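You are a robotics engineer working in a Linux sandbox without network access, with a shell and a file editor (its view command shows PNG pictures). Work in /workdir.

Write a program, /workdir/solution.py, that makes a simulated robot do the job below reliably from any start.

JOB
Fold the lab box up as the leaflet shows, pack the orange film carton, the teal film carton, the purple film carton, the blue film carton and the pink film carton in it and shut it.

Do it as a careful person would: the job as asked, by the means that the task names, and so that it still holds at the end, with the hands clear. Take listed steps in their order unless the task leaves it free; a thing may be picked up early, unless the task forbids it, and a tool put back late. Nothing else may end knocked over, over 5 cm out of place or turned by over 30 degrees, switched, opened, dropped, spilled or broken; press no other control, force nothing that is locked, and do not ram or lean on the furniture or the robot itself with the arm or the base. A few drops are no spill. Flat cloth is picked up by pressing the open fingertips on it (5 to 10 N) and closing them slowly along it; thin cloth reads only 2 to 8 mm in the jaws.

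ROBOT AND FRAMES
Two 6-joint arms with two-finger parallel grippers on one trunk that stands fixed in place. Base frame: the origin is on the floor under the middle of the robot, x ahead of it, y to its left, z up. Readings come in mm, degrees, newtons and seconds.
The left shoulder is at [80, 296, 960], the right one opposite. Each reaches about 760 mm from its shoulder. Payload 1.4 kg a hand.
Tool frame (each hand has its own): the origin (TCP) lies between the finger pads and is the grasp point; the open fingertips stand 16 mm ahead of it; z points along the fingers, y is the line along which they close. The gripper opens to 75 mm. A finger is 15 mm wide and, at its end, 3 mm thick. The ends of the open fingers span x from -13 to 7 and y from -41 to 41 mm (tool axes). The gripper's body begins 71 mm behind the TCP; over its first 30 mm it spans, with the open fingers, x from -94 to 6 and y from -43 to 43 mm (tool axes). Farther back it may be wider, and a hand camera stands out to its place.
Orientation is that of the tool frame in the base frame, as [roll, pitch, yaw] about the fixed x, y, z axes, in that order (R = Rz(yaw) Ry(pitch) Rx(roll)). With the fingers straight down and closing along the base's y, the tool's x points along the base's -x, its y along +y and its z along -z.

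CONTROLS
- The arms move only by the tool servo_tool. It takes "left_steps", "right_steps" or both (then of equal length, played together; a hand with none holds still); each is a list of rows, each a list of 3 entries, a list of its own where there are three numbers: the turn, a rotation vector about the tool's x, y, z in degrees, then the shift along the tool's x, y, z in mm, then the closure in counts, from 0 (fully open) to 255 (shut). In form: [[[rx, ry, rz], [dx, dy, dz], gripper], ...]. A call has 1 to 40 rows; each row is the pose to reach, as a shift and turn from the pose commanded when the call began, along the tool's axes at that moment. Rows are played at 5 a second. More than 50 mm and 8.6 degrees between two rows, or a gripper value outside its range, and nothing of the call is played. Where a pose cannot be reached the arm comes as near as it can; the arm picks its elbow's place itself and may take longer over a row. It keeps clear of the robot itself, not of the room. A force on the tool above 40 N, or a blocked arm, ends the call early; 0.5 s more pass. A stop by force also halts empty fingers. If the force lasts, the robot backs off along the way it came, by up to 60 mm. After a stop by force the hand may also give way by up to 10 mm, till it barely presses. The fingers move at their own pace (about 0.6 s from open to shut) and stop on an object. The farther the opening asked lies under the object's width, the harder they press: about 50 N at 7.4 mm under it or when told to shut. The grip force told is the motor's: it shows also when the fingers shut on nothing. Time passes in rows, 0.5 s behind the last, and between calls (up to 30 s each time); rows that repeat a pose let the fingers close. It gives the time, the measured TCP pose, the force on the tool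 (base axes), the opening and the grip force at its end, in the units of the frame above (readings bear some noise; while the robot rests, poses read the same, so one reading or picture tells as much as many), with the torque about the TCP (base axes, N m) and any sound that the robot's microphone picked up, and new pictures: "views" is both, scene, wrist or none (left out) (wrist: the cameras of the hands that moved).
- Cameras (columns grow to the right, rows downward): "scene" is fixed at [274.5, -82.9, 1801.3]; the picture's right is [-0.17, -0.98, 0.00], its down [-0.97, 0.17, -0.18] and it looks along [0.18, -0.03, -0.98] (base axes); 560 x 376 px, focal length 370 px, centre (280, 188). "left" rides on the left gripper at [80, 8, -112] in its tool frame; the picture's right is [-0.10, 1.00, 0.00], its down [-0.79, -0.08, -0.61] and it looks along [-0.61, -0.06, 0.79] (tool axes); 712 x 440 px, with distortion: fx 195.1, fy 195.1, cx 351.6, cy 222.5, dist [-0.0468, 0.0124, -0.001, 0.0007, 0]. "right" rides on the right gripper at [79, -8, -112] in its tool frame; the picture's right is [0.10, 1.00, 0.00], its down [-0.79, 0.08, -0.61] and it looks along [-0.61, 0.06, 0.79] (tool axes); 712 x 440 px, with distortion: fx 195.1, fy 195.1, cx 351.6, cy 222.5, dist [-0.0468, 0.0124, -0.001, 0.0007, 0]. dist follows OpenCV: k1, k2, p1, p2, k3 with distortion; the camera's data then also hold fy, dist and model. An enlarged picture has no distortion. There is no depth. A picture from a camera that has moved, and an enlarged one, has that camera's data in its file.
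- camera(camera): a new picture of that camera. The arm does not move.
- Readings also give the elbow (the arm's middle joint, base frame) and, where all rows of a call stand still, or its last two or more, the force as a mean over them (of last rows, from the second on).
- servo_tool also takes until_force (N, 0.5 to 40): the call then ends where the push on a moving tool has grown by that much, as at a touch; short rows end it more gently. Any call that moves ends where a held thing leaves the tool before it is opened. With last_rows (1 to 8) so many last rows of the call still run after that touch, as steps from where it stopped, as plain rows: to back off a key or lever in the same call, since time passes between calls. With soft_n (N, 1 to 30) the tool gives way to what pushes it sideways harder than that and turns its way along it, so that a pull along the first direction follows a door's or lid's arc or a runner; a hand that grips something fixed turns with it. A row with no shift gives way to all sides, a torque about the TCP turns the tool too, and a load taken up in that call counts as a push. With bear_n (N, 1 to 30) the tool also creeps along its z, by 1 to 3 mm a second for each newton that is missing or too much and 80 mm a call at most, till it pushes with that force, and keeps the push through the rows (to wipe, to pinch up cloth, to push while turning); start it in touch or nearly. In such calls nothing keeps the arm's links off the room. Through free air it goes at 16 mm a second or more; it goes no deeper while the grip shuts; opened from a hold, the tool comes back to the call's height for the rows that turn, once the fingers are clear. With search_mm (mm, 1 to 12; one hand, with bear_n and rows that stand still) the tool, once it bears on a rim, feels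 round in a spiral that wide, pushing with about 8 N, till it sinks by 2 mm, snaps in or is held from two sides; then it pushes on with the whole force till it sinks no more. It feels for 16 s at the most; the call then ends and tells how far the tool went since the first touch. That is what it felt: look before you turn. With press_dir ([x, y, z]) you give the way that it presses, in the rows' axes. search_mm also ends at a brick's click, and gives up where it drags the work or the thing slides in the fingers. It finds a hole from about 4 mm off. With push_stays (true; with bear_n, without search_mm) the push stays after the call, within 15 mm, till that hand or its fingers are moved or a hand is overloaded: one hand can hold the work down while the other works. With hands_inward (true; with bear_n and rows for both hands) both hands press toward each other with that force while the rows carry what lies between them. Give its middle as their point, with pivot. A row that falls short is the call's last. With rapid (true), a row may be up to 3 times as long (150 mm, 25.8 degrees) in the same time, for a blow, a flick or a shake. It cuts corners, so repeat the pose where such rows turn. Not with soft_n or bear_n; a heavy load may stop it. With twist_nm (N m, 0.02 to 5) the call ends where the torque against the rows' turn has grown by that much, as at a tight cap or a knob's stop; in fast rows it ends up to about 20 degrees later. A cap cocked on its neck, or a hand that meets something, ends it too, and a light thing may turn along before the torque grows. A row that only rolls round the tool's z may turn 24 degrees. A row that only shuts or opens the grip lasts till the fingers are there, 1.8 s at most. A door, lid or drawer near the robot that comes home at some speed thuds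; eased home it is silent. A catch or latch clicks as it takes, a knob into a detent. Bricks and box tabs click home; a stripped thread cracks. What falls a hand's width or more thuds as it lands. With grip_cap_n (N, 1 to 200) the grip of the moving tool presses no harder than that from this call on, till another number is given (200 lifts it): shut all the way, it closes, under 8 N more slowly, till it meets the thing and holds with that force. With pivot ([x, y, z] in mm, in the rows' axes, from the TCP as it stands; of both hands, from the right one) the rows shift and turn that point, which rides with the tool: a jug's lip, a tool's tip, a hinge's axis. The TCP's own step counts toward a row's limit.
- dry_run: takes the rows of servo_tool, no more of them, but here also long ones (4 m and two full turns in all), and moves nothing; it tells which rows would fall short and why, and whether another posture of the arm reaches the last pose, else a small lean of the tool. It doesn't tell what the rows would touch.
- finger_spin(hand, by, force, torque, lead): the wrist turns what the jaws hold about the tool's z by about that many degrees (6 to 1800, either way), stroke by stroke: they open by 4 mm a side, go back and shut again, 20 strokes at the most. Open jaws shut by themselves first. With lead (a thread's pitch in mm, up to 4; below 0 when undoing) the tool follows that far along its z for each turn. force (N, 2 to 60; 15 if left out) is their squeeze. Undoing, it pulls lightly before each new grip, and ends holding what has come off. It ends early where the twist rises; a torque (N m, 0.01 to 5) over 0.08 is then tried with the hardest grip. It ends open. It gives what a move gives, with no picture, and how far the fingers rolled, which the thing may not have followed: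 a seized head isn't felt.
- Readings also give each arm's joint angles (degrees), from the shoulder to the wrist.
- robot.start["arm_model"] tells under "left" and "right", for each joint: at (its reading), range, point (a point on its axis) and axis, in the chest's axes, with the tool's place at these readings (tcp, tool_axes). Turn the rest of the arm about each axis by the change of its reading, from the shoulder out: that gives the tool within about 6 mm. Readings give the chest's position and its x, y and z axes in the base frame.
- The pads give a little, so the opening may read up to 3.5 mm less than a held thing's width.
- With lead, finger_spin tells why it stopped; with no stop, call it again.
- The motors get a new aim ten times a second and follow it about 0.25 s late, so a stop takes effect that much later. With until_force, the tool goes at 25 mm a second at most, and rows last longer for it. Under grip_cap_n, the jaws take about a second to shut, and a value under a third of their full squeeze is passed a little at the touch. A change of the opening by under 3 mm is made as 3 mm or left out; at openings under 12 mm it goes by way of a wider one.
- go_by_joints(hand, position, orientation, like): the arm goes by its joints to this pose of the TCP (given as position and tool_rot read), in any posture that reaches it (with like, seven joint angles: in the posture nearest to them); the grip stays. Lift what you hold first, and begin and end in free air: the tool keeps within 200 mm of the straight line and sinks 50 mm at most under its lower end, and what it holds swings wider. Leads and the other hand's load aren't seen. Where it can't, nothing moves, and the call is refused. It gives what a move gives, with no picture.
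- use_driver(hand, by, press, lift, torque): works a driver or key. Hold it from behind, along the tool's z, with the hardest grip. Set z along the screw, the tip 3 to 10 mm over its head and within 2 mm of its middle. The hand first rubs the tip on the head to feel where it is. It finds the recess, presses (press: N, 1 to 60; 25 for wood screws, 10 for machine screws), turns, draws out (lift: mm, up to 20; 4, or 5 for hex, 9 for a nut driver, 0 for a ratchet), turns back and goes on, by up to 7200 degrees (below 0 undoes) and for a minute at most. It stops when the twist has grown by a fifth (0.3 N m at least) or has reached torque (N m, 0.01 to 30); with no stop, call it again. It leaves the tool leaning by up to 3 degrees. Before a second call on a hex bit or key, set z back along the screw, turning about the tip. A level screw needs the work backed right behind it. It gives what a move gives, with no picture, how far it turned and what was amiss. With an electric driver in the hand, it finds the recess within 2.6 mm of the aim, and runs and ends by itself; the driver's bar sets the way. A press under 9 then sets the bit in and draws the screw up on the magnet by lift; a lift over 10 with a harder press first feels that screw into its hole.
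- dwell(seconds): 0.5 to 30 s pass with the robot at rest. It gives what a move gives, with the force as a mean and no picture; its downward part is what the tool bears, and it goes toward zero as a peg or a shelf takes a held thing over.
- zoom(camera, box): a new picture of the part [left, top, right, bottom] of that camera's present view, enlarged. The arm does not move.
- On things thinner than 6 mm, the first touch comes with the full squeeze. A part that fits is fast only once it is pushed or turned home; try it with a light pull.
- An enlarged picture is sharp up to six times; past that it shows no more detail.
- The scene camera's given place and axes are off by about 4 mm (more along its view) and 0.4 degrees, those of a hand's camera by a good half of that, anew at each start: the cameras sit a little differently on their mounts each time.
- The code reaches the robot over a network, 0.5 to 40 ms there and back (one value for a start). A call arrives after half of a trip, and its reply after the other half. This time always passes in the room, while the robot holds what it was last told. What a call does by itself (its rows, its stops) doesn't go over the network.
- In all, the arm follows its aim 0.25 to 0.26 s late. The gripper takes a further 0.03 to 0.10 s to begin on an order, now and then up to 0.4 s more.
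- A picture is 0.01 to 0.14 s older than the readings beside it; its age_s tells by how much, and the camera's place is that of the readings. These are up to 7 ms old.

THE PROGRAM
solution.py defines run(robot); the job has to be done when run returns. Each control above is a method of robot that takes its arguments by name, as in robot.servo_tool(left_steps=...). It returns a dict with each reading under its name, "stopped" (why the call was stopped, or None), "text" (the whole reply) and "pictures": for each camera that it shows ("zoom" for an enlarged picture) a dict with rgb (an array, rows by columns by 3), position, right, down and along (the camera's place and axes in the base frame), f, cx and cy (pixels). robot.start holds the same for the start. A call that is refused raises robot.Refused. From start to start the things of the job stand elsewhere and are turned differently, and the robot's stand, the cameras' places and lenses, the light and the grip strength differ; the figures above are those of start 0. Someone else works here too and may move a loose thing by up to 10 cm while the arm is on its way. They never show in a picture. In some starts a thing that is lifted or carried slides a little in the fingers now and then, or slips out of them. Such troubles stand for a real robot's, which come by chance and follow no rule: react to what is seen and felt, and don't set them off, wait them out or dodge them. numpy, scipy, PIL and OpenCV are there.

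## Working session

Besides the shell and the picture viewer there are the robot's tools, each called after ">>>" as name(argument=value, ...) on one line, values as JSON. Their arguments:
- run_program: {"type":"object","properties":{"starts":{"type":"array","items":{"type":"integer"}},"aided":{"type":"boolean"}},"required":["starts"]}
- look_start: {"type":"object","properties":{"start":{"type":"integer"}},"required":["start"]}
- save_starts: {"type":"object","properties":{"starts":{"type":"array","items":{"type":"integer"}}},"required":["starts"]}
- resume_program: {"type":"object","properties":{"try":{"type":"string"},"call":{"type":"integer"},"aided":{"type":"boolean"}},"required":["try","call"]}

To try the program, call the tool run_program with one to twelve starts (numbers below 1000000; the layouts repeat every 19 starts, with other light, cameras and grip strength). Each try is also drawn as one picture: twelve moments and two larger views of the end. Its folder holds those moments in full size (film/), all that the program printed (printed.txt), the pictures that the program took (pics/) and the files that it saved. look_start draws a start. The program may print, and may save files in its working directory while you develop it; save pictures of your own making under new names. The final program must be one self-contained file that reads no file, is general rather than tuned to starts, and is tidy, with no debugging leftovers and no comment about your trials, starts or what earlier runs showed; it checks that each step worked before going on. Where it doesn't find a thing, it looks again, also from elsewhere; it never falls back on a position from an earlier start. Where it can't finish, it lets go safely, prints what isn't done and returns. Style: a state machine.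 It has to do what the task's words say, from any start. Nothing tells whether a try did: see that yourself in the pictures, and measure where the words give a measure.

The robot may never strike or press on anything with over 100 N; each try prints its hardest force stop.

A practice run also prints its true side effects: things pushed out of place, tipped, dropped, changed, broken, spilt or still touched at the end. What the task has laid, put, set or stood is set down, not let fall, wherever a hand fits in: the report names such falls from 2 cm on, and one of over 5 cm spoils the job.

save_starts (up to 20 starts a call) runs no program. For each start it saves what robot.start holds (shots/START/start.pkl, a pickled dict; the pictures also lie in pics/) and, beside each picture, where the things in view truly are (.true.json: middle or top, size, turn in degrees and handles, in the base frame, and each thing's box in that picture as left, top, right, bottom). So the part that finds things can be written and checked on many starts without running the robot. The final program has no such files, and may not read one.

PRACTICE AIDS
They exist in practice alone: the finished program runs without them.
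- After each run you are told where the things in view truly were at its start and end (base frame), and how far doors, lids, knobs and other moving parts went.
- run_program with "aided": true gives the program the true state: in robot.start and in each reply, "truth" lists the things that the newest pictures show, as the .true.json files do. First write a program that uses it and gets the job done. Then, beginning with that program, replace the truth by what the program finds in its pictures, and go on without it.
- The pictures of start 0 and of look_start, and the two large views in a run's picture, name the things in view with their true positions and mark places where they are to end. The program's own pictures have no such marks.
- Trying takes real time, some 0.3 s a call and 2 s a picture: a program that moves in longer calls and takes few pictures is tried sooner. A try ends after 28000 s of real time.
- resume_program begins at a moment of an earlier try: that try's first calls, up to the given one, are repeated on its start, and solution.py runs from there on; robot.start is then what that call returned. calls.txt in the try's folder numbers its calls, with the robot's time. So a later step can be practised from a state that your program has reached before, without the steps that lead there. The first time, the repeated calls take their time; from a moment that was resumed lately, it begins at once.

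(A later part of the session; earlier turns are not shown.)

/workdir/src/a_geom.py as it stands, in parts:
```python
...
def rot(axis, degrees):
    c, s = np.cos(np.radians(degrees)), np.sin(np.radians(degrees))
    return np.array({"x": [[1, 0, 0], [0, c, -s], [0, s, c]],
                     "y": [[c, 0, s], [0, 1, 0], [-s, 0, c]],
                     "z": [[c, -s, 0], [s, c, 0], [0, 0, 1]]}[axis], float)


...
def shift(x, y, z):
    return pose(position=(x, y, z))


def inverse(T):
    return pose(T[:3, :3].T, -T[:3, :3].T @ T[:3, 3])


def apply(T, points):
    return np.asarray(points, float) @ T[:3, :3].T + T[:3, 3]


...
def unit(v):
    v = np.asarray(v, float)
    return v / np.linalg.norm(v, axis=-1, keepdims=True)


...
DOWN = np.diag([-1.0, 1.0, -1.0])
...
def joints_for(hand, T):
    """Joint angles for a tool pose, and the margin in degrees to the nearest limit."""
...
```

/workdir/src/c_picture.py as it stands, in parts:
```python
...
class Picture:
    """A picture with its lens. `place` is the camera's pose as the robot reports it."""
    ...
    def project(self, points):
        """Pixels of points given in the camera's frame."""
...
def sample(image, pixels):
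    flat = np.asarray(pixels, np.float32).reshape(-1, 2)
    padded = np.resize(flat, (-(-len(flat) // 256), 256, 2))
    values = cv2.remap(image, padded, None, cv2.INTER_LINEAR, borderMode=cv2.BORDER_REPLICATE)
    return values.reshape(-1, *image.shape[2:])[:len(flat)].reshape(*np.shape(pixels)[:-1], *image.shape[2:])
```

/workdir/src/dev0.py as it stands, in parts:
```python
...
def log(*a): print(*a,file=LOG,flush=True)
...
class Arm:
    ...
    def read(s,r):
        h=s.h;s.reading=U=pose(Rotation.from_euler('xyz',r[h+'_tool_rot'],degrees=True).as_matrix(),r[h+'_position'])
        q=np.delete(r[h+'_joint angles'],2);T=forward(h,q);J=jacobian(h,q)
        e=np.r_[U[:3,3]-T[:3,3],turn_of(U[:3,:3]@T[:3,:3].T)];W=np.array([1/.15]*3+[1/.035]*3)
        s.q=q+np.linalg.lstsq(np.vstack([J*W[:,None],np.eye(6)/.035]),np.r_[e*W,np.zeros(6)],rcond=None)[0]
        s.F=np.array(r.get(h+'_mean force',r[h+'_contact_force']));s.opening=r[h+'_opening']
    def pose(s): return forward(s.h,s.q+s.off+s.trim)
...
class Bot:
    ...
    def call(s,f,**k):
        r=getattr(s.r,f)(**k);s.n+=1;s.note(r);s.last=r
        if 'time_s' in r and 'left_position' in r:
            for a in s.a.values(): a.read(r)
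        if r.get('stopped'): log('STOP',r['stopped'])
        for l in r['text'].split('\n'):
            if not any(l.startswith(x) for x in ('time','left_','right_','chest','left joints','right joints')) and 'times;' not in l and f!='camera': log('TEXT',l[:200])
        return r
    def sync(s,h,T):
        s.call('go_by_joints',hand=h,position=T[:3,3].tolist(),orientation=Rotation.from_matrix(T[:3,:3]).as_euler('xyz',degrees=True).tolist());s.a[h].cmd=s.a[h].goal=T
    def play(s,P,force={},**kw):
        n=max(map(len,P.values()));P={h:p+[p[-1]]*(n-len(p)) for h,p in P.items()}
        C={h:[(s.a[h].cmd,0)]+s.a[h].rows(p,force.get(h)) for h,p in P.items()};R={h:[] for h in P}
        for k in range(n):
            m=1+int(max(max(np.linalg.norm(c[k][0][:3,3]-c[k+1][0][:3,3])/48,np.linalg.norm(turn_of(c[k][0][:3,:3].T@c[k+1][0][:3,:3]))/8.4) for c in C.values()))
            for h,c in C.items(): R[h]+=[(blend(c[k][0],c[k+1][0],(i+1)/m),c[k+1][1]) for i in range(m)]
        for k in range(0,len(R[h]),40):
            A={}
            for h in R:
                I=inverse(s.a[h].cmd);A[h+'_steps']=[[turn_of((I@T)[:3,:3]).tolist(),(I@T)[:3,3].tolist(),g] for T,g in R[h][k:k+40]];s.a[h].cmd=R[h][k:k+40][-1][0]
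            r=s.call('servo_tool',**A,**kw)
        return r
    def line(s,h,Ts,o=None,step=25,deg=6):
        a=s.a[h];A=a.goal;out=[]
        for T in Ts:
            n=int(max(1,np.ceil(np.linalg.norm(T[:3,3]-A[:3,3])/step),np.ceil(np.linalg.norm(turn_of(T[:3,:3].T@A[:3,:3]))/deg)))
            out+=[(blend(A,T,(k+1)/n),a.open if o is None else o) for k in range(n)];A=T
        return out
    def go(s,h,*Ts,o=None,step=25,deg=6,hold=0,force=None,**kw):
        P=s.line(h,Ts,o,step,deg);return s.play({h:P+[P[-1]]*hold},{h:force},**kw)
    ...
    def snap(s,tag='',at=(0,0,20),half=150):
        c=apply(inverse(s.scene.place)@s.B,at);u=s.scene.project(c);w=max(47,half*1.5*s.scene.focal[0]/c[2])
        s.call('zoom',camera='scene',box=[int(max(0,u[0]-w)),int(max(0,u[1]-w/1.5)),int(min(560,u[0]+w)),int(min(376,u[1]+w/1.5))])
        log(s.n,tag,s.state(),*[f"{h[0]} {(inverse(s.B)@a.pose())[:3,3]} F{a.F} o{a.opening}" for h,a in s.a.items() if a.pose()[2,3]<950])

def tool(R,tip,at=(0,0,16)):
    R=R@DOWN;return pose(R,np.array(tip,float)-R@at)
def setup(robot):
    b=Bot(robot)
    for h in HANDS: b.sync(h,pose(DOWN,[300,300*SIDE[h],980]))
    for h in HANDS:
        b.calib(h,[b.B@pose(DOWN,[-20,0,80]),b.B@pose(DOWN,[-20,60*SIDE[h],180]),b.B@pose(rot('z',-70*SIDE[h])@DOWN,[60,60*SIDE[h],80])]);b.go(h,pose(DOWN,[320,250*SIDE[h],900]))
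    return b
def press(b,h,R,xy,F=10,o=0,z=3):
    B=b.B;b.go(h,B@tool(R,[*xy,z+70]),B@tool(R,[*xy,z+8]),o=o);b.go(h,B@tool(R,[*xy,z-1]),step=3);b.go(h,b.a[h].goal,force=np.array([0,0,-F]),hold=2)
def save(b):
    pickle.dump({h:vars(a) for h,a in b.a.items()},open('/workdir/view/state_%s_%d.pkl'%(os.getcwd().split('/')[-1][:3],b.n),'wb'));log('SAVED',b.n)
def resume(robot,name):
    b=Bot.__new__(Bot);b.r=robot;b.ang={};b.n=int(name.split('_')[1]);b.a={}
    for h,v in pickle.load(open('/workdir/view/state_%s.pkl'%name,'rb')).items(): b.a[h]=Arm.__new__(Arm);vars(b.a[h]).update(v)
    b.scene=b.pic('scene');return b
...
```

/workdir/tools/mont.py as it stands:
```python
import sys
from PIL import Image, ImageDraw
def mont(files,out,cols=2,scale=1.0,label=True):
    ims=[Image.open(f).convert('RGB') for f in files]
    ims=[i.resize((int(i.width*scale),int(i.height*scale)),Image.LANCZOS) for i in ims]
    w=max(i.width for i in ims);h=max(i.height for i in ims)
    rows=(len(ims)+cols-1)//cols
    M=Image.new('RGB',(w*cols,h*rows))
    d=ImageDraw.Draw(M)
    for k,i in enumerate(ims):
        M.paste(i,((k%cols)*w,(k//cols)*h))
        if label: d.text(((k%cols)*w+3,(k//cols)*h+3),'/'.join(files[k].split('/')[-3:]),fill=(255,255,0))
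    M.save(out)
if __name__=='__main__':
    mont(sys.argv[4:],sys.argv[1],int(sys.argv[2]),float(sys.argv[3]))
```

```bash
cd /workdir && cat > src/e6.py <<'EOF'
def run(robot):
    b=resume(robot,'009_23');B=b.B
    h='left'
    b.go(h,B@pose(DOWN,[0,20,40]),o=75)
    for box in ([200,170,360,330],[340,170,500,330],[180,170,520,440]): b.call('zoom',camera=h,box=box)
    pickle.dump(b.a[h].mount,open('mount.pkl','wb'));pickle.dump(b.a[h].reading,open('reading.pkl','wb'))
    b.go(h,B@pose(DOWN,[0,200,100]),o=75)
    press(b,'right',rot('x',30)@rot('z',90),(0,0),F=18,o=75)
    save(b)
    at=(2,37.5,16);N=4
    R=rot('x',-30)
    b.go(h,B@tool(R,[0,186,60],at),B@tool(R,[0,186,10],at),o=75)
    b.go(h,B@tool(R,[0,185,-2],at),step=3,force=np.array([0,0,-2]),hold=1)
    z0=(inverse(B)@b.a[h].pose()@[*at,1])[2];log('z0',z0)
    b.go(h,B@tool(R,[0,176.8,z0],at),step=2,force=B[:3,:3]@[0,-N,-1],hold=2);b.snap('edge');log((inverse(B)@b.a[h].pose()@[*at,1]))
    def arc(a0,a1):
        P=[]
        for a in np.radians(np.linspace(a0,a1,int(abs(a1-a0)/1)+1)[1:]):
            u=np.array([0,np.cos(a),np.sin(a)]);P.append((B@tool(R,np.array([0,76.5,z0])+100.3*u,at),75,B[:3,:3]@(-N*u*max(0,1-a/.6))))
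        b.play({h:P});b.snap('arc %d'%a1,at=(0,80,20));log((inverse(B)@b.a[h].pose()@[*at,1]),(inverse(B)@b.a[h].goal@[*at,1]))
    A=[0,5,10,15,20,30,45,60,75,90]
    for a0,a1 in zip(A,A[1:]): arc(a0,a1)
    b.go(h,B@shift(0,60,25)@inverse(B)@b.a[h].goal,step=5);b.snap('released')
    b.call('dwell',seconds=5);b.snap('5s');save(b)
EOF
./mk e6
```

```text
(no output)
```

>>> resume_program(try="009_start8", call=23, aided=true)

```text
start 8: the program ran to its end; ended at 79 s after 35 calls; force stops 0; side effects: lab box is still touched; picture: runs/011_start8/film.png
truly, at the start (base frame, mm): lab box middle [332.0, 26.0, 741.0], turned 173.0 degrees; orange film carton middle [370.0, 309.0, 754.0], turned 34.0 degrees; lab box inside top [331.0, 25.0, 743.0], turned 173.0 degrees; teal film carton middle [511.0, 356.0, 754.0], turned -177.0 degrees; purple film carton middle [538.0, 54.0, 754.0], turned -69.0 degrees; blue film carton middle [502.0, -155.0, 758.0], turned -170.0 degrees; pink film carton middle [510.0, -221.0, 758.0], turned 180.0 degrees; lab box wall top middle [348.0, 154.0, 741.0], turned to -0.0 degrees (shut 90.0, open 0.0); lab box front wall middle [345.0, 126.0, 741.0], turned to -0.0 degrees (shut 90.0, open 0.0); lab box right front ear middle [240.0, 142.0, 741.0], turned to -0.0 degrees (shut 90.0, open 0.0); lab box inner wall middle [352.0, 180.0, 741.0], turned to 0.0 degrees (shut 90.0, open 0.0); lab box right side middle [227.0, 40.0, 741.0], turned to -0.0 degrees (shut 90.0, open 0.0); lab box left front ear middle [449.0, 115.0, 741.0], turned to -0.0 degrees (shut 90.0, open 0.0); lab box lid flap middle [295.0, -258.0, 741.0], turned to 0.0 degrees (shut 90.0, open 0.0); lab box left side middle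 [436.0, 13.0, 741.0], turned to -0.0 degrees (shut 90.0, open 0.0); lab box back wall middle [319.0, -73.0, 741.0], turned to -0.0 degrees (shut 90.0, open 0.0)
truly, at the end (base frame, mm): lab box middle [341.0, 22.0, 741.0], turned 173.0 degrees; orange film carton middle [370.0, 309.0, 754.0], turned 34.0 degrees; lab box inside top [340.0, 20.0, 743.0], turned 173.0 degrees; teal film carton middle [511.0, 356.0, 754.0], turned -177.0 degrees; purple film carton middle [538.0, 54.0, 754.0], turned -69.0 degrees; blue film carton middle [502.0, -155.0, 758.0], turned -170.0 degrees; pink film carton middle [510.0, -221.0, 758.0], turned 180.0 degrees; lab box back wall middle [329.0, -78.0, 741.0], turned to 0.0 degrees (shut 90.0, open 0.0); lab box right side middle [236.0, 34.0, 742.0], turned to 0.0 degrees (shut 90.0, open 0.0); lab box front wall middle [353.0, 122.0, 741.0], turned to -0.0 degrees (shut 90.0, open 0.0); lab box left side middle [446.0, 10.0, 742.0], turned to 0.2 degrees (shut 90.0, open 0.0); lab box wall top middle [356.0, 149.0, 741.0], turned to -0.0 degrees (shut 90.0, open 0.0); lab box right back ear middle [224.0, -65.0, 742.0], turned to 0.1 degrees (shut 90.0, open 0.0); lab box left back ear middle [434.0, -90.0, 742.0], turned to 0.0 degrees (shut 90.0, open 0.0); lab box right front ear middle [248.0, 136.0, 742.0], turned to -0.0 degrees (shut 90.0, open 0.0); lab box left front ear middle [457.0, 111.0, 742.0], turned to 0.0 degrees (shut 90.0, open 0.0)
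truly, parts that move: lab box wall top turns from 90 (shut) to 0 (open) degrees: -0 at the start, -0 to -0 on the way, -0 at the end; lab box front wall turns from 90 (shut) to 0 (open) degrees: -0 at the start, -0 to -0 on the way, -0 at the end; lab box right front ear turns from 90 (shut) to 0 (open) degrees: -0 at the start, -0 to -0 on the way, -0 at the end; lab box inner wall turns from 90 (shut) to 0 (open) degrees: 0 at the start, 0 to 0 on the way, 0 at the end; lab box right side turns from 90 (shut) to 0 (open) degrees: -0 at the start, -0 to -0 on the way, 0 at the end; lab box left front ear turns from 90 (shut) to 0 (open) degrees: -0 at the start, -0 to -0 on the way, 0 at the end; lab box lid flap turns from 90 (shut) to 0 (open) degrees: 0 at the start, 0 to 0 on the way, 0 at the end; lab box left side turns from 90 (shut) to 0 (open) degrees: -0 at the start, -0 to 0.2 on the way, 0.2 at the end
```

```bash
cd /workdir && cat runs/011_start8/log.txt; ls runs/011_start8/pics/*.png; python3 tools/mont.py view/a.png 3 0.7 $(ls runs/011_start8/pics/*zoom.png | head -9)
```

```text
SAVED 32
z0 0.12745761829864755
36 edge ([341.0, 22.0, 741.0], 173.0, 0, {}) l [ -7.6 150.3  34.8] F[ 3.1  4.  -0.9] o75.0 r [-12.   -5.6  16.7] F[-2.1 -3.2 21.9] o75.0
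[  0.2 170.1   1.6   1. ]
38 arc 5 ([341.0, 22.0, 741.0], 173.0, 0, {}) l [ -6.9 148.   42.5] F[-0.3  0.7 -2.6] o75.0 r [-12.   -5.6  16.7] F[-2.2 -2.6 21.3] o75.0
[  0.4 167.7   9.3   1. ] [  0.  176.4   8.9   1. ]
40 arc 10 ([341.0, 22.0, 741.0], 173.0, 0, {}) l [ -7.5 146.5  50.4] F[ 0.3  0.7 -1.9] o75.0 r [-12.   -5.6  16.7] F[-3.1 -2.2 20. ] o75.0
[ -0.2 166.3  17.2   1. ] [  0.  175.3  17.5   1. ]
42 arc 15 ([341.0, 22.0, 741.0], 173.0, 0, {}) l [ -8.6 146.   59.3] F[-0.9  0.8 -2.6] o75.0 r [-12.   -5.6  16.7] F[-1.4 -1.8 21.4] o75.0
[ -1.2 165.8  26.1   1. ] [  0.  173.4  26.1   1. ]
44 arc 20 ([341.0, 22.0, 741.0], 173.0, 0, {}) l [ -7.9 145.7  67.8] F[-0.1  0.5 -2. ] o75.0 r [-12.   -5.7  16.7] F[-3.3 -3.1 21.6] o75.0
[ -0.4 165.7  34.8   1. ] [  0.  170.8  34.4   1. ]
46 arc 30 ([341.0, 22.0, 741.0], 173.0, 0, {}) l [ -7.6 140.3  82.5] F[ 0.8 -0.1 -3.2] o75.0 r [-12.   -5.7  16.7] F[-2.  -1.8 20.9] o75.0
[  0.  160.6  49.6   1. ] [  0.  163.4  50.3   1. ]
48 arc 45 ([341.0, 22.0, 741.0], 173.0, 0, {}) l [ -7.6 126.6 103. ] F[ 0.2  0.7 -2.6] o75.0 r [-11.9  -5.6  16.7] F[-1.9 -2.9 20.8] o75.0
[ -0.  147.1  70.2   1. ] [  0.  147.4  71.1   1. ]
50 arc 60 ([341.0, 22.0, 741.0], 173.0, 0, {}) l [ -8.4 106.1 118.2] F[ 0.   0.5 -2.3] o75.0 r [-11.9  -5.6  16.7] F[-1.8 -3.5 21. ] o75.0
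[ -0.8 126.6  85.5   1. ] [  0.  126.6  87.    1. ]
52 arc 75 ([341.0, 22.0, 741.0], 173.0, 0, {}) l [ -7.1  81.6 129.5] F[ 0.   0.7 -2.6] o75.0 r [-11.9  -5.5  16.8] F[-1.7 -2.5 21.4] o75.0
[  0.6 102.3  96.9   1. ] [  0.  102.5  97.    1. ]
TEXT left hand out of reach, approached as far as the arm can: row 9 (row 9: the arm would meet the other arm; short by 3.0 mm and 0.0 degrees)
54 arc 90 ([341.0, 22.0, 741.0], 173.0, 0, {}) l [ -6.6  70.8 132.1] F[-1.5  2.5  1.2] o75.0 r [-11.9  -5.5  16.8] F[-1.  -2.7 21.1] o75.0
[ 1.1 91.4 99.5  1. ] [  0.   76.5 100.4   1. ]
56 released ([341.0, 22.0, 741.0], 173.0, 0, {}) l [ -7.2 130.1 156.7] F[-0.7 -0.5 -1.5] o75.0 r [-11.7  -5.6  16.8] F[-2.3 -2.6 20.9] o75.0
58 5s ([341.0, 22.0, 741.0], 173.0, 0, {}) l [ -7.5 130.3 156.7] F[ 0.3 -0.8 -2.2] o75.0 r [-11.8  -5.6  16.8] F[-2.1 -2.4 20.8] o75.0
SAVED 58
runs/011_start8/pics/030_scene.png
runs/011_start8/pics/032_zoom.png
runs/011_start8/pics/033_zoom.png
runs/011_start8/pics/034_zoom.png
runs/011_start8/pics/044_zoom.png
runs/011_start8/pics/046_zoom.png
runs/011_start8/pics/048_zoom.png
runs/011_start8/pics/051_zoom.png
runs/011_start8/pics/053_zoom.png
runs/011_start8/pics/056_zoom.png
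runs/011_start8/pics/058_zoom.png
runs/011_start8/pics/061_zoom.png
runs/011_start8/pics/063_zoom.png
runs/011_start8/pics/066_zoom.png
runs/011_start8/pics/068_zoom.png
runs/011_start8/pics/071_zoom.png
```

View /workdir/view/a.png

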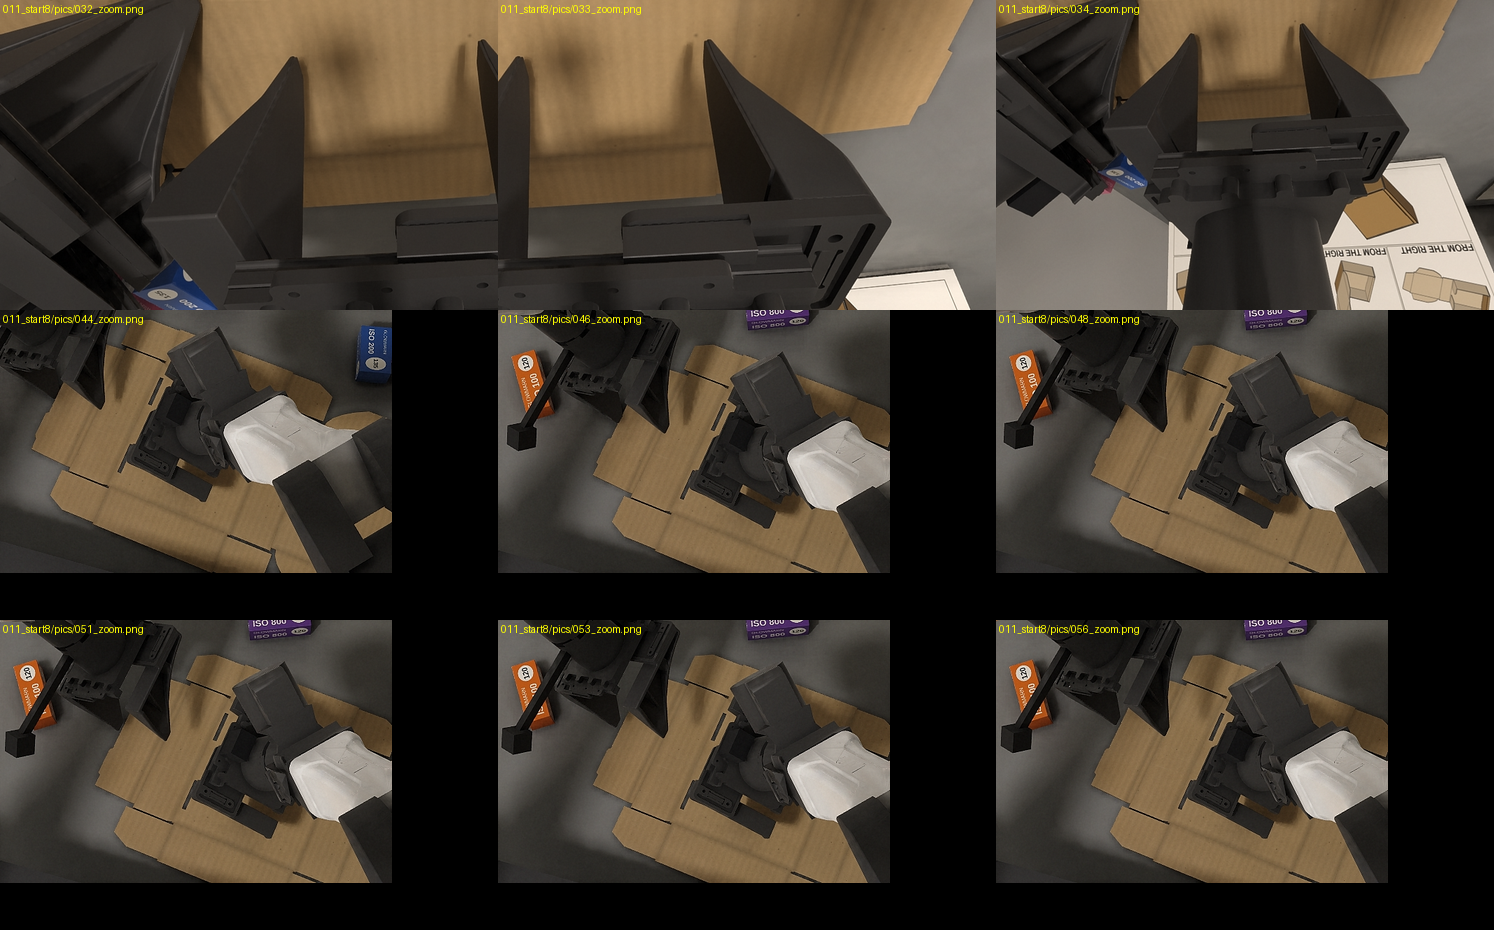

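```bash
cd /workdir && cat > src/e6.py <<'EOF'
def run(robot):
    b=setup(robot);B=b.B;save(b)
    h='left'
    # side view of the right hand
    b.go('right',B@pose(DOWN,[0,-60,40]),o=0)
    b.go(h,B@pose(rot('z',-90)@DOWN,[20,120,25]),o=75)
    b.call('zoom',camera=h,box=[230,190,480,400])
    b.go(h,B@pose(DOWN,[0,200,100]),o=75)
    press(b,'right',rot('x',35)@rot('z',90),(0,-30),F=18,o=75);b.snap();B=b.B
    save(b)
    at=(2,37.5,16);N=4
    R=rot('x',-30)
    b.go(h,B@tool(R,[0,186,60],at),B@tool(R,[0,186,10],at),o=75)
    b.go(h,B@tool(R,[0,185,-2],at),step=3,force=np.array([0,0,-2]),hold=1)
    z0=(inverse(B)@b.a[h].pose()@[*at,1])[2];log('z0',z0)
    b.go(h,B@tool(R,[0,176.8,z0],at),step=2,force=B[:3,:3]@[0,-N,-1],hold=2);b.snap('edge');log((inverse(B)@b.a[h].pose()@[*at,1]))
    def arc(a0,a1):
        P=[]
        for a in np.radians(np.linspace(a0,a1,int(abs(a1-a0)/1)+1)[1:]):
            u=np.array([0,np.cos(a),np.sin(a)]);P.append((B@tool(R,np.array([0,76.5,z0])+100.3*u,at),75,B[:3,:3]@(-N*u*max(0,1-a/.8))))
        b.play({h:P});b.snap('arc %d'%a1,at=(0,80,20));log((inverse(B)@b.a[h].pose()@[*at,1]),(inverse(B)@b.a[h].goal@[*at,1]))
    A=[0,5,10,15,20,30,45,60,75,90]
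    for a0,a1 in zip(A,A[1:]): arc(a0,a1)
    b.go(h,B@shift(0,60,25)@inverse(B)@b.a[h].goal,step=5);b.snap('released')
    b.call('dwell',seconds=5);b.snap('5s');save(b)
EOF
./mk e6
```

```text
(no output)
```

>>> run_program(starts=[8], aided=true)

```text
start 8: the program ran to its end; ended at 80 s after 54 calls; force stops 0; side effects: lab box is still touched; picture: runs/012_start8/film.png
truly, at the start (base frame, mm): lab box middle [332.0, 26.0, 741.0], turned 173.0 degrees; orange film carton middle [370.0, 309.0, 754.0], turned 34.0 degrees; lab box inside top [331.0, 25.0, 743.0], turned 173.0 degrees; teal film carton middle [511.0, 356.0, 754.0], turned -177.0 degrees; purple film carton middle [538.0, 54.0, 754.0], turned -69.0 degrees; blue film carton middle [502.0, -155.0, 758.0], turned -170.0 degrees; pink film carton middle [510.0, -221.0, 758.0], turned 180.0 degrees; lab box wall top middle [348.0, 154.0, 741.0], turned to -0.0 degrees (shut 90.0, open 0.0); lab box front wall middle [345.0, 126.0, 741.0], turned to -0.0 degrees (shut 90.0, open 0.0); lab box right front ear middle [240.0, 142.0, 741.0], turned to -0.0 degrees (shut 90.0, open 0.0); lab box inner wall middle [352.0, 180.0, 741.0], turned to 0.0 degrees (shut 90.0, open 0.0); lab box right side middle [227.0, 40.0, 741.0], turned to -0.0 degrees (shut 90.0, open 0.0); lab box left front ear middle [449.0, 115.0, 741.0], turned to -0.0 degrees (shut 90.0, open 0.0); lab box lid flap middle [295.0, -258.0, 741.0], turned to 0.0 degrees (shut 90.0, open 0.0); lab box left side middle [436.0, 13.0, 741.0], turned to -0.0 degrees (shut 90.0, open 0.0); lab box back wall middle [319.0, -73.0, 741.0], turned to -0.0 degrees (shut 90.0, open 0.0)
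truly, at the end (base frame, mm): lab box middle [333.0, 28.0, 741.0], turned 173.0 degrees; orange film carton middle [370.0, 309.0, 754.0], turned 34.0 degrees; lab box inside top [332.0, 26.0, 743.0], turned 173.0 degrees; teal film carton middle [511.0, 356.0, 754.0], turned -177.0 degrees; purple film carton middle [538.0, 54.0, 754.0], turned -69.0 degrees; blue film carton middle [502.0, -155.0, 758.0], turned -170.0 degrees; pink film carton middle [510.0, -221.0, 758.0], turned 180.0 degrees; lab box back wall middle [320.0, -72.0, 741.0], turned to 0.0 degrees (shut 90.0, open 0.0); lab box left side middle [437.0, 14.0, 741.0], turned to 0.0 degrees (shut 90.0, open 0.0); lab box left back ear middle [424.0, -85.0, 742.0], turned to 0.0 degrees (shut 90.0, open 0.0); lab box right side middle [228.0, 41.0, 742.0], turned to 0.0 degrees (shut 90.0, open 0.0); lab box right back ear middle [215.0, -58.0, 741.0], turned to 0.0 degrees (shut 90.0, open 0.0); lab box front wall middle [345.0, 128.0, 742.0], turned to -0.0 degrees (shut 90.0, open 0.0); lab box lid middle [308.0, -167.0, 741.0], turned to -0.0 degrees (shut 90.0, open 0.0); lab box wall top middle [349.0, 155.0, 742.0], turned to -0.0 degrees (shut 90.0, open 0.0); lab box left front ear middle [450.0, 116.0, 742.0], turned to -0.0 degrees (shut 90.0, open 0.0)
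truly, parts that move: lab box wall top turns from 90 (shut) to 0 (open) degrees: -0 at the start, -0 to -0 on the way, -0 at the end; lab box front wall turns from 90 (shut) to 0 (open) degrees: -0 at the start, -0 to -0 on the way, -0 at the end; lab box right front ear turns from 90 (shut) to 0 (open) degrees: -0 at the start, -0 to -0 on the way, 0 at the end; lab box inner wall turns from 90 (shut) to 0 (open) degrees: 0 at the start, 0 to 0 on the way, -0 at the end; lab box right side turns from 90 (shut) to 0 (open) degrees: -0 at the start, -0 to -0 on the way, 0 at the end; lab box left front ear turns from 90 (shut) to 0 (open) degrees: -0 at the start, -0 to -0 on the way, -0 at the end; lab box lid flap turns from 90 (shut) to 0 (open) degrees: 0 at the start, 0 to 0 on the way, 0 at the end; lab box left side turns from 90 (shut) to 0 (open) degrees: -0 at the start, -0 to -0 on the way, 0 at the end
```

```bash
cd /workdir && cat runs/012_start8/log.txt
```

```text
mount [ 0.3  1.8 -4.9]
calib left [ 0.8 -0.6  1.  -1.2  1.8  2.9] 0.8444771502891977
mount [ 2.4 -3.7 -2. ]
calib right [-0.1 -0.2  1.  -1.  -0.  -1. ] 0.49986539061123114
SAVED 20
TEXT left hand out of reach, approached as far as the arm can: row 15 (row 15: the arm would meet the other arm; short by 9.0 mm and 5.0 degrees)
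28  ([332.0, 27.0, 741.0], 173.0, 0, {}) l [-31.5 206.6 123.6] F[ 4.3 -0.7 -0.9] o75.0 r [ -0.8 -43.9  15.2] F[-3.1 -2.4 23.5] o75.0
SAVED 28
z0 17.697520728974972
32 edge ([332.0, 27.0, 741.0], 173.0, 0, {}) l [-12.4 151.1  76.3] F[ 0.2  0.6 -2.6] o75.0 r [ -0.8 -44.2  15. ] F[-2.2 -2.1 24.1] o75.0
[-20.8 172.7  42.7   1. ]
34 arc 5 ([332.0, 27.0, 741.0], 173.0, 0, {}) l [-11.9 150.3  87.1] F[-0.1  0.  -2.1] o75.0 r [ -0.8 -44.2  15.1] F[-2.2 -2.4 24. ] o75.0
[-20.2 171.9  53.4   1. ] [  0.  176.4  26.4   1. ]
36 arc 10 ([332.0, 27.0, 741.0], 173.0, 0, {}) l [-12.2 150.7  94.2] F[ 0.5  1.1 -2.4] o75.0 r [ -0.8 -44.2  15.1] F[-1.  -2.8 23.9] o75.0
[-20.8 172.4  60.7   1. ] [  0.  175.3  35.1   1. ]
38 arc 15 ([332.0, 27.0, 741.0], 173.0, 0, {}) l [-13.3 150.9 101.1] F[-0.7  0.1 -2.6] o75.0 r [ -0.9 -44.1  15. ] F[-2.4 -2.  23.4] o75.0
[-22.  172.8  67.7   1. ] [  0.  173.4  43.7   1. ]
40 arc 20 ([332.0, 27.0, 741.0], 173.0, 0, {}) l [-12.1 149.7 108.5] F[ 0.7  0.  -3. ] o75.0 r [ -0.8 -44.1  15. ] F[-2.8 -2.3 24.3] o75.0
[-20.8 171.9  75.3   1. ] [  0.  170.8  52.    1. ]
42 arc 30 ([332.0, 28.0, 741.0], 173.0, 0, {}) l [-10.4 144.8 123.9] F[ 0.   0.9 -2.7] o75.0 r [ -0.6 -45.1  15. ] F[-2.3 -2.7 24.4] o75.0
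[-19.  168.5  91.1   1. ] [  0.  163.4  67.8   1. ]
44 arc 45 ([332.0, 28.0, 741.0], 173.0, 0, {}) l [ -4.2 131.9 146.3] F[-0.9  0.5 -1.7] o75.0 r [ -0.6 -45.   14.9] F[-1.9 -2.4 23.2] o75.0
[-12.8 155.9 113.6   1. ] [  0.  147.4  88.6   1. ]
46 arc 60 ([332.0, 28.0, 741.0], 173.0, 0, {}) l [ -0.2 113.  160.6] F[ 0.   1.1 -2.2] o75.0 r [ -0.6 -44.9  15. ] F[-2.2 -2.6 23.5] o75.0
[ -9.1 136.9 128.    1. ] [  0.  126.6 104.6   1. ]
48 arc 75 ([332.0, 28.0, 741.0], 173.0, 0, {}) l [  6.1  90.2 173.7] F[-2.4  0.4 -1.6] o75.0 r [ -0.6 -44.8  15. ] F[-2.3 -2.3 23.8] o75.0
[ -2.5 114.1 141.    1. ] [  0.  102.5 114.6   1. ]
50 arc 90 ([332.0, 28.0, 741.0], 173.0, 0, {}) l [ 11.7  65.7 172. ] F[-4.3  1.  -0.9] o75.0 r [ -0.6 -44.7  14.9] F[-1.9 -1.6 24.4] o75.0
[  2.7  89.6 139.4   1. ] [  0.   76.5 118.    1. ]
52 released ([333.0, 28.0, 741.0], 173.0, 0, {}) l [ -0.7 123.3 200.9] F[ 1.9 -1.1 -1. ] o75.0 r [ -1.6 -44.8  14.9] F[-2.  -2.5 23.1] o75.0
54 5s ([333.0, 28.0, 741.0], 173.0, 0, {}) l [ -1.3 123.4 201.1] F[ 1.9 -0.9 -1.2] o75.0 r [ -1.6 -44.7  14.9] F[-2.1 -2.3 23.6] o75.0
SAVED 54
```

```bash
cd /workdir && python3 - <<'EOF'
s=open('src/dev0.py').read()
s=s.replace("""            r=s.call('servo_tool',**A,**kw)
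""","""            r=s.call('servo_tool',**A,**kw)
            if 'out of reach' in r['text'] or r['stopped']: s.snap('SHORT');raise SystemExit
""")
open('src/dev0.py','w').write(s)
EOF
cat > src/e7.py <<'EOF'
def run(robot):
    b=resume(robot,'012_20');B=b.B
    h='left';D=[]
    cam=b.scene.place[:3,3];log(cam)
    def shot(T,o):
        b.sync(h,T);b.go(h,T,o=o,hold=3)
        c=apply(inverse(b.scene.place)@T,(-20,0,-90));u=b.scene.project(c);w=200*b.scene.focal[0]/c[2]
        r=b.call('zoom',camera='scene',box=[int(max(0,u[0]-w)),int(max(0,u[1]-w/1.3)),int(min(560,u[0]+w)),int(min(376,u[1]+w/1.3))])
        D.append((r['pictures']['zoom'],b.a[h].pose(),o))
    b.go('right',pose(DOWN,[300,-400,980]))
    p=np.array([450,-20,1050.]);up=unit(cam-p);z=unit(np.cross(np.cross(up,[.7,-.7,0]),up))
    for o in (0,75):
        shot(pose(np.c_[up,np.cross(z,up),z],p),o)
    for o in (0,):
        shot(pose(np.c_[np.cross(up,z),up,z],p),o)
        shot(pose(np.c_[np.cross(-up,z),-up,z],p),o)
    pickle.dump(D,open('D.pkl','wb'))
    b.sync(h,pose(DOWN,[300,300,980]))
    b.go(h,B@pose(DOWN,[0,200,100]),o=75)
    press(b,'right',rot('x',35)@rot('z',90),(0,-30),F=18,o=75);b.snap();B=b.B
    save(b)
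    at=(2,37.5,16);N=4
    R=rot('x',-30)
    b.go(h,B@tool(R,[0,186,60],at),B@tool(R,[0,186,10],at),o=75)
    b.go(h,B@tool(R,[0,185,-2],at),step=3,force=np.array([0,0,-2]),hold=1)
    z0=(inverse(B)@b.a[h].pose()@[*at,1])[2];log('z0',z0)
    b.go(h,B@tool(R,[0,176.8,z0],at),step=2,force=B[:3,:3]@[0,-N,-1],hold=2);b.snap('edge');log((inverse(B)@b.a[h].pose()@[*at,1]))
    def arc(a0,a1):
        P=[]
        for a in np.radians(np.linspace(a0,a1,int(abs(a1-a0)/1)+1)[1:]):
            u=np.array([0,np.cos(a),np.sin(a)]);P.append((B@tool(R,np.array([0,76.5,z0])+100.3*u,at),75,B[:3,:3]@(-N*u*max(0,1-a/.8))))
        b.play({h:P});b.snap('arc %d'%a1,at=(0,80,20));log((inverse(B)@b.a[h].pose()@[*at,1]),(inverse(B)@b.a[h].goal@[*at,1]))
    A=[0,5,10,15,20,30,45,60,75,90]
    for a0,a1 in zip(A,A[1:]): arc(a0,a1)
    b.go(h,B@shift(0,60,25)@inverse(B)@b.a[h].goal,step=5);b.snap('released')
    b.call('dwell',seconds=5);b.snap('5s');save(b)
EOF
./mk e7
```

```text
(no output)
```

>>> resume_program(try="012_start8", call=20, aided=true)

```text
start 8: the program crashed; ended at 28 s after 3 calls; force stops 0; side effects: none; picture: runs/013_start8/film.png
truly, at the start (base frame, mm): lab box middle [332.0, 26.0, 741.0], turned 173.0 degrees; orange film carton middle [370.0, 309.0, 754.0], turned 34.0 degrees; lab box inside top [331.0, 25.0, 743.0], turned 173.0 degrees; teal film carton middle [511.0, 356.0, 754.0], turned -177.0 degrees; purple film carton middle [538.0, 54.0, 754.0], turned -69.0 degrees; blue film carton middle [502.0, -155.0, 758.0], turned -170.0 degrees; pink film carton middle [510.0, -221.0, 758.0], turned 180.0 degrees; lab box wall top middle [348.0, 154.0, 741.0], turned to -0.0 degrees (shut 90.0, open 0.0); lab box front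 wall middle [345.0, 126.0, 741.0], turned to -0.0 degrees (shut 90.0, open 0.0); lab box right front ear middle [240.0, 142.0, 741.0], turned to -0.0 degrees (shut 90.0, open 0.0); lab box inner wall middle [352.0, 180.0, 741.0], turned to 0.0 degrees (shut 90.0, open 0.0); lab box right side middle [227.0, 40.0, 741.0], turned to -0.0 degrees (shut 90.0, open 0.0); lab box left front ear middle [449.0, 115.0, 741.0], turned to -0.0 degrees (shut 90.0, open 0.0); lab box lid flap middle [295.0, -258.0, 741.0], turned to 0.0 degrees (shut 90.0, open 0.0); lab box left side middle [436.0, 13.0, 741.0], turned to -0.0 degrees (shut 90.0, open 0.0); lab box back wall middle [319.0, -73.0, 741.0], turned to -0.0 degrees (shut 90.0, open 0.0)
truly, at the end (base frame, mm): lab box middle [332.0, 26.0, 741.0], turned 173.0 degrees; orange film carton middle [370.0, 309.0, 754.0], turned 34.0 degrees; lab box inside top [331.0, 25.0, 743.0], turned 173.0 degrees; teal film carton middle [511.0, 356.0, 754.0], turned -177.0 degrees; purple film carton middle [538.0, 54.0, 754.0], turned -69.0 degrees; blue film carton middle [502.0, -155.0, 758.0], turned -170.0 degrees; pink film carton middle [510.0, -221.0, 758.0], turned 180.0 degrees; lab box inner wall middle [352.0, 180.0, 741.0], turned to 0.0 degrees (shut 90.0, open 0.0); lab box wall top middle [348.0, 154.0, 741.0], turned to -0.0 degrees (shut 90.0, open 0.0); lab box front wall middle [345.0, 126.0, 741.0], turned to -0.0 degrees (shut 90.0, open 0.0); lab box right front ear middle [240.0, 142.0, 741.0], turned to -0.0 degrees (shut 90.0, open 0.0); lab box left front ear middle [449.0, 115.0, 741.0], turned to -0.0 degrees (shut 90.0, open 0.0); lab box lid flap middle [295.0, -258.0, 741.0], turned to 0.0 degrees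 (shut 90.0, open 0.0); lab box right side middle [227.0, 40.0, 741.0], turned to -0.0 degrees (shut 90.0, open 0.0); lab box left side middle [436.0, 13.0, 741.0], turned to -0.0 degrees (shut 90.0, open 0.0); yellow-dotted cap middle [315.0, 525.0, 746.0], turned 90.0 degrees
truly, parts that move: lab box wall top turns from 90 (shut) to 0 (open) degrees: -0 at the start, -0 to -0 on the way, -0 at the end; lab box front wall turns from 90 (shut) to 0 (open) degrees: -0 at the start, -0 to -0 on the way, -0 at the end; lab box right front ear turns from 90 (shut) to 0 (open) degrees: -0 at the start, -0 to -0 on the way, -0 at the end; lab box inner wall turns from 90 (shut) to 0 (open) degrees: 0 at the start, 0 to 0 on the way, 0 at the end; lab box right side turns from 90 (shut) to 0 (open) degrees: -0 at the start, -0 to -0 on the way, -0 at the end; lab box left front ear turns from 90 (shut) to 0 (open) degrees: -0 at the start, -0 to -0 on the way, -0 at the end; lab box lid flap turns from 90 (shut) to 0 (open) degrees: 0 at the start, 0 to 0 on the way, 0 at the end; lab box left side turns from 90 (shut) to 0 (open) degrees: -0 at the start, -0 to -0 on the way, -0 at the end
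Traceback (most recent call last):
  File "solution.py", line 417, in run
    shot(pose(np.c_[up,np.cross(z,up),z],p),o)
    ~~~~^^^^^^^^^^^^^^^^^^^^^^^^^^^^^^^^^^^^^^
  File "solution.py", line 410, in shot
    b.sync(h,T);b.go(h,T,o=o,hold=3)
    ~~~~~~^^^^^
  File "solution.py", line 348, in sync
    s.call('go_by_joints',hand=h,position=T[:3,3].tolist(),orientation=Rotation.from_matrix(T[:3,:3]).as_euler('xyz',degrees=True).tolist());s.a[h].cmd=s.a[h].goal=T
    ~~~~~~^^^^^^^^^^^^^^^^^^^^^^^^^^^^^^^^^^^^^^^^^^^^^^^^^^^^^^^^^^^^^^^^^^^^^^^^^^^^^^^^^^^^^^^^^^^^^^^^^^^^^^^^^^^^^^^^^^^^^^^^^^^^^^^^^^
  File "solution.py", line 340, in call
    r=getattr(s.r,f)(**k);s.n+=1;s.note(r);s.last=r
Refused: it found no way there; nothing moved
```

```bash
cd /workdir && cat runs/013_start8/log.txt; tail -3 runs/013_start8/calls.txt
```

```text
[  71.8  -76.  1799.8]
20 25.8 s servo_tool
21 25.8 s camera
22 27.7 s servo_tool
```

```bash
cd /workdir && python3 - <<'EOF'
s=open('src/e7.py').read()
a=s.index("    p=np.array([450");c=s.index("    pickle.dump(D")
s=s[:a]+'''    def find(ax,sg):
        rng=np.random.default_rng(0);best=(-99,None)
        for k in range(1500):
            p=rng.uniform([330,-80,1000],[520,120,1250]);up=unit(cam-p)*sg;z=unit(np.cross(rng.normal(size=3),up))
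            T=pose(np.c_[up,np.cross(z,up),z] if ax==0 else np.c_[np.cross(up,z),up,z] if ax==1 else np.c_[z,np.cross(up,z),up],p)
            m=joints_for(h,T)[1]
            if m>best[0]: best=(m,T)
        log(ax,sg,best[0]);return best
    for ax,sg,os_ in ((0,1,(0,75)),(1,1,(0,)),(1,-1,(75,)),(2,1,(0,75)),(0,-1,(0,75))):
        m,T=find(ax,sg)
        if m>4:
            try:
                for o in os_: shot(T,o)
            except robot.Refused as e: log(e)
'''+s[c:]
open('src/e7.py','w').write(s)
EOF
./mk e7
```

```text
(no output)
```

>>> resume_program(try="012_start8", call=20, aided=true)

```text
start 8: the program ran to its end; ended at 86 s after 48 calls; force stops 0; side effects: lab box is still touched; picture: runs/014_start8/film.png
truly, at the start (base frame, mm): lab box middle [332.0, 26.0, 741.0], turned 173.0 degrees; orange film carton middle [370.0, 309.0, 754.0], turned 34.0 degrees; lab box inside top [331.0, 25.0, 743.0], turned 173.0 degrees; teal film carton middle [511.0, 356.0, 754.0], turned -177.0 degrees; purple film carton middle [538.0, 54.0, 754.0], turned -69.0 degrees; blue film carton middle [502.0, -155.0, 758.0], turned -170.0 degrees; pink film carton middle [510.0, -221.0, 758.0], turned 180.0 degrees; lab box wall top middle [348.0, 154.0, 741.0], turned to -0.0 degrees (shut 90.0, open 0.0); lab box front wall middle [345.0, 126.0, 741.0], turned to -0.0 degrees (shut 90.0, open 0.0); lab box right front ear middle [240.0, 142.0, 741.0], turned to -0.0 degrees (shut 90.0, open 0.0); lab box inner wall middle [352.0, 180.0, 741.0], turned to 0.0 degrees (shut 90.0, open 0.0); lab box right side middle [227.0, 40.0, 741.0], turned to -0.0 degrees (shut 90.0, open 0.0); lab box left front ear middle [449.0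, 115.0, 741.0], turned to -0.0 degrees (shut 90.0, open 0.0); lab box lid flap middle [295.0, -258.0, 741.0], turned to 0.0 degrees (shut 90.0, open 0.0); lab box left side middle [436.0, 13.0, 741.0], turned to -0.0 degrees (shut 90.0, open 0.0); lab box back wall middle [319.0, -73.0, 741.0], turned to -0.0 degrees (shut 90.0, open 0.0)
truly, at the end (base frame, mm): lab box middle [334.0, 29.0, 741.0], turned 173.0 degrees; orange film carton middle [370.0, 309.0, 754.0], turned 34.0 degrees; lab box inside top [334.0, 27.0, 743.0], turned 173.0 degrees; teal film carton middle [511.0, 356.0, 754.0], turned -177.0 degrees; purple film carton middle [538.0, 54.0, 754.0], turned -69.0 degrees; blue film carton middle [502.0, -155.0, 758.0], turned -170.0 degrees; pink film carton middle [510.0, -221.0, 758.0], turned 180.0 degrees; lab box back wall middle [321.0, -71.0, 741.0], turned to 0.0 degrees (shut 90.0, open 0.0); lab box left side middle [439.0, 15.0, 741.0], turned to 0.0 degrees (shut 90.0, open 0.0); lab box right side middle [229.0, 42.0, 742.0], turned to 0.0 degrees (shut 90.0, open 0.0); lab box left back ear middle [426.0, -84.0, 742.0], turned to 0.0 degrees (shut 90.0, open 0.0); lab box right back ear middle [216.0, -57.0, 742.0], turned to 0.0 degrees (shut 90.0, open 0.0); lab box front wall middle [347.0, 129.0, 742.0], turned to -0.0 degrees (shut 90.0, open 0.0); lab box lid middle [309.0, -166.0, 742.0], turned to -0.0 degrees (shut 90.0, open 0.0); lab box wall top middle [350.0, 156.0, 742.0], turned to -0.0 degrees (shut 90.0, open 0.0); lab box inner wall middle [353.0, 182.0, 742.0], turned to 0.0 degrees (shut 90.0, open 0.0)
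truly, parts that move: lab box wall top turns from 90 (shut) to 0 (open) degrees: -0 at the start, -0 to -0 on the way, -0 at the end; lab box front wall turns from 90 (shut) to 0 (open) degrees: -0 at the start, -0 to -0 on the way, -0 at the end; lab box right front ear turns from 90 (shut) to 0 (open) degrees: -0 at the start, -0 to -0 on the way, 0 at the end; lab box inner wall turns from 90 (shut) to 0 (open) degrees: 0 at the start, 0 to 0 on the way, 0 at the end; lab box right side turns from 90 (shut) to 0 (open) degrees: -0 at the start, -0 to -0 on the way, 0 at the end; lab box left front ear turns from 90 (shut) to 0 (open) degrees: -0 at the start, -0 to -0 on the way, 0 at the end; lab box lid flap turns from 90 (shut) to 0 (open) degrees: 0 at the start, 0 to 0 on the way, 0 at the end; lab box left side turns from 90 (shut) to 0 (open) degrees: -0 at the start, -0 to -0 on the way, 0 at the end
```

```bash
cd /workdir && cat runs/014_start8/log.txt; tail -3 runs/014_start8/calls.txt
```

```text
[  71.8  -76.  1799.8]
0 1 14.675424078829778
1 1 10.172637075560644
it found no way there; nothing moved
1 -1 52.60255063070373
it found no way there; nothing moved
2 1 -28.962865765539775
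0 -1 59.49709324476204
40  ([333.0, 28.0, 741.0], 173.0, 0, {}) l [ -0.9 195.7  97.6] F[-3.   0.6 -0.1] o75.0 r [ -3.3 -43.9  15.9] F[-3.7 -3.9 22. ] o75.0
SAVED 40
z0 0.19778402760042368
44 edge ([333.0, 28.0, 741.0], 173.0, 0, {}) l [  1.5 149.4  34.1] F[ 3.4  4.8 -0.6] o75.0 r [ -3.4 -44.   15.7] F[-4.  -4.6 23.5] o75.0
[ -0.6 173.3   1.1   1. ]
46 arc 5 ([333.0, 28.0, 741.0], 173.0, 0, {}) l [  2.1 143.6  42.4] F[ 0.8 -0.2 -2.6] o75.0 r [ -3.3 -44.   15.7] F[-3.1 -3.1 23.3] o75.0
[  0.  167.1   9.2   1. ] [  0.  176.4   8.9   1. ]
48 arc 10 ([333.0, 28.0, 741.0], 173.0, 0, {}) l [  2.1 142.5  52.1] F[ 0.9  0.4 -2.3] o75.0 r [ -3.3 -44.   15.7] F[-3.9 -4.2 22.8] o75.0
[  0.1 166.2  18.9   1. ] [  0.  175.3  17.6   1. ]
50 arc 15 ([333.0, 28.0, 741.0], 173.0, 0, {}) l [  0.7 142.6  58.4] F[ 0.4  0.8 -1.7] o75.0 r [ -3.3 -44.   15.7] F[-3.9 -3.7 22.6] o75.0
[ -1.5 166.2  25.2   1. ] [  0.  173.4  26.2   1. ]
52 arc 20 ([333.0, 28.0, 741.0], 173.0, 0, {}) l [  1.9 140.   67.2] F[-0.7  0.4 -2. ] o75.0 r [ -3.3 -43.9  15.8] F[-4.5 -3.6 23. ] o75.0
[ -0.1 163.6  34.    1. ] [  0.  170.8  34.5   1. ]
54 arc 30 ([333.0, 28.0, 741.0], 173.0, 0, {}) l [  2.2 135.2  82.6] F[ 0.4  0.7 -2.6] o75.0 r [ -3.2 -43.8  15.8] F[-3.1 -3.4 22.4] o75.0
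[  0.2 159.1  49.6   1. ] [  0.  163.4  50.3   1. ]
56 arc 45 ([333.0, 28.0, 741.0], 173.0, 0, {}) l [  2.6 123.  102.9] F[ 0.6  0.6 -1.8] o75.0 r [ -3.2 -43.7  15.9] F[-3.5 -3.7 22.6] o75.0
[  0.6 147.4  70.2   1. ] [  0.  147.4  71.1   1. ]
58 arc 60 ([334.0, 28.0, 741.0], 173.0, 0, {}) l [  0.5 101.4 119. ] F[ 0.7  0.8 -3.2] o75.0 r [ -4.2 -43.8  15.9] F[-4.  -3.6 22.3] o75.0
[ -0.4 125.9  86.3   1. ] [  0.  126.7  87.1   1. ]
60 arc 75 ([334.0, 28.0, 741.0], 173.0, 0, {}) l [  2.7  76.9 130. ] F[ 0.   0.6 -2.7] o75.0 r [ -4.2 -43.8  15.9] F[-3.2 -3.8 21.2] o75.0
[  2.  101.5  97.3   1. ] [  0.  102.5  97.1   1. ]
62 arc 90 ([334.0, 28.0, 741.0], 173.0, 0, {}) l [  0.8  51.9 133.9] F[-4.5  1.6  0.9] o75.0 r [ -4.  -43.7  15.9] F[-2.7 -4.5 21.8] o75.0
[ -0.2  76.5 101.3   1. ] [  0.   76.5 100.5   1. ]
64 released ([334.0, 28.0, 741.0], 173.0, 0, {}) l [  2.2 112.9 157.6] F[ 1.4  0.3 -2.6] o75.0 r [ -4.  -43.5  15.8] F[-3.  -3.1 22.7] o75.0
66 5s ([334.0, 29.0, 741.0], 173.0, 0, {}) l [  2.8 111.7 159.4] F[ 1.5 -0.6 -1.6] o75.0 r [ -3.8 -44.5  15.8] F[-3.2 -3.3 22.1] o75.0
SAVED 66
64 80.4 s zoom
65 85.9 s dwell
66 85.9 s zoom
```

```bash
cd /workdir && cat > tools/handrect.py <<'EOF'
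import pickle,sys
exec(open('src/a_geom.py').read());exec(open('src/c_picture.py').read())
D=pickle.load(open(sys.argv[1],'rb'));ims=[]
for d,T,o in D:
    p=Picture(d);C=inverse(p.place)@T;ax=abs(inverse(C)[:3,3]).argmax();S=2.5
    a=np.arange(-130,130,1/S);z=np.arange(-200,40,1/S)
    G=np.zeros((len(z),len(a),3));G[...,2]=z[:,None];G[...,1-ax]=a[None]
    if ax==0: G[...,0]=-20
    im=np.clip(255*(sample(p.rgb,p.project(apply(C,G)))/255)**.55,0,255).astype('u1')[...,::-1].copy()
    for v in range(-120,130,20): x=int((v+130)*S);cv2.line(im,(x,0),(x,10),(0,255,255));cv2.putText(im,str(v),(x-10,20),0,.3,(0,255,255))
    for v in range(-200,40,20):
        y=int((v+200)*S);cv2.putText(im,str(v),(0,y+3),0,.3,(0,255,255))
        for w in range(-120,130,20): cv2.circle(im,(int((w+130)*S),y),1,(0,255,255))
    ims.append(im)
cv2.imwrite('view/a.png',np.vstack([np.hstack(ims[i:i+2]) for i in range(0,len(ims),2)]))
EOF
python3 tools/handrect.py runs/014_start8/D.pkl
```

```text
(no output)
```

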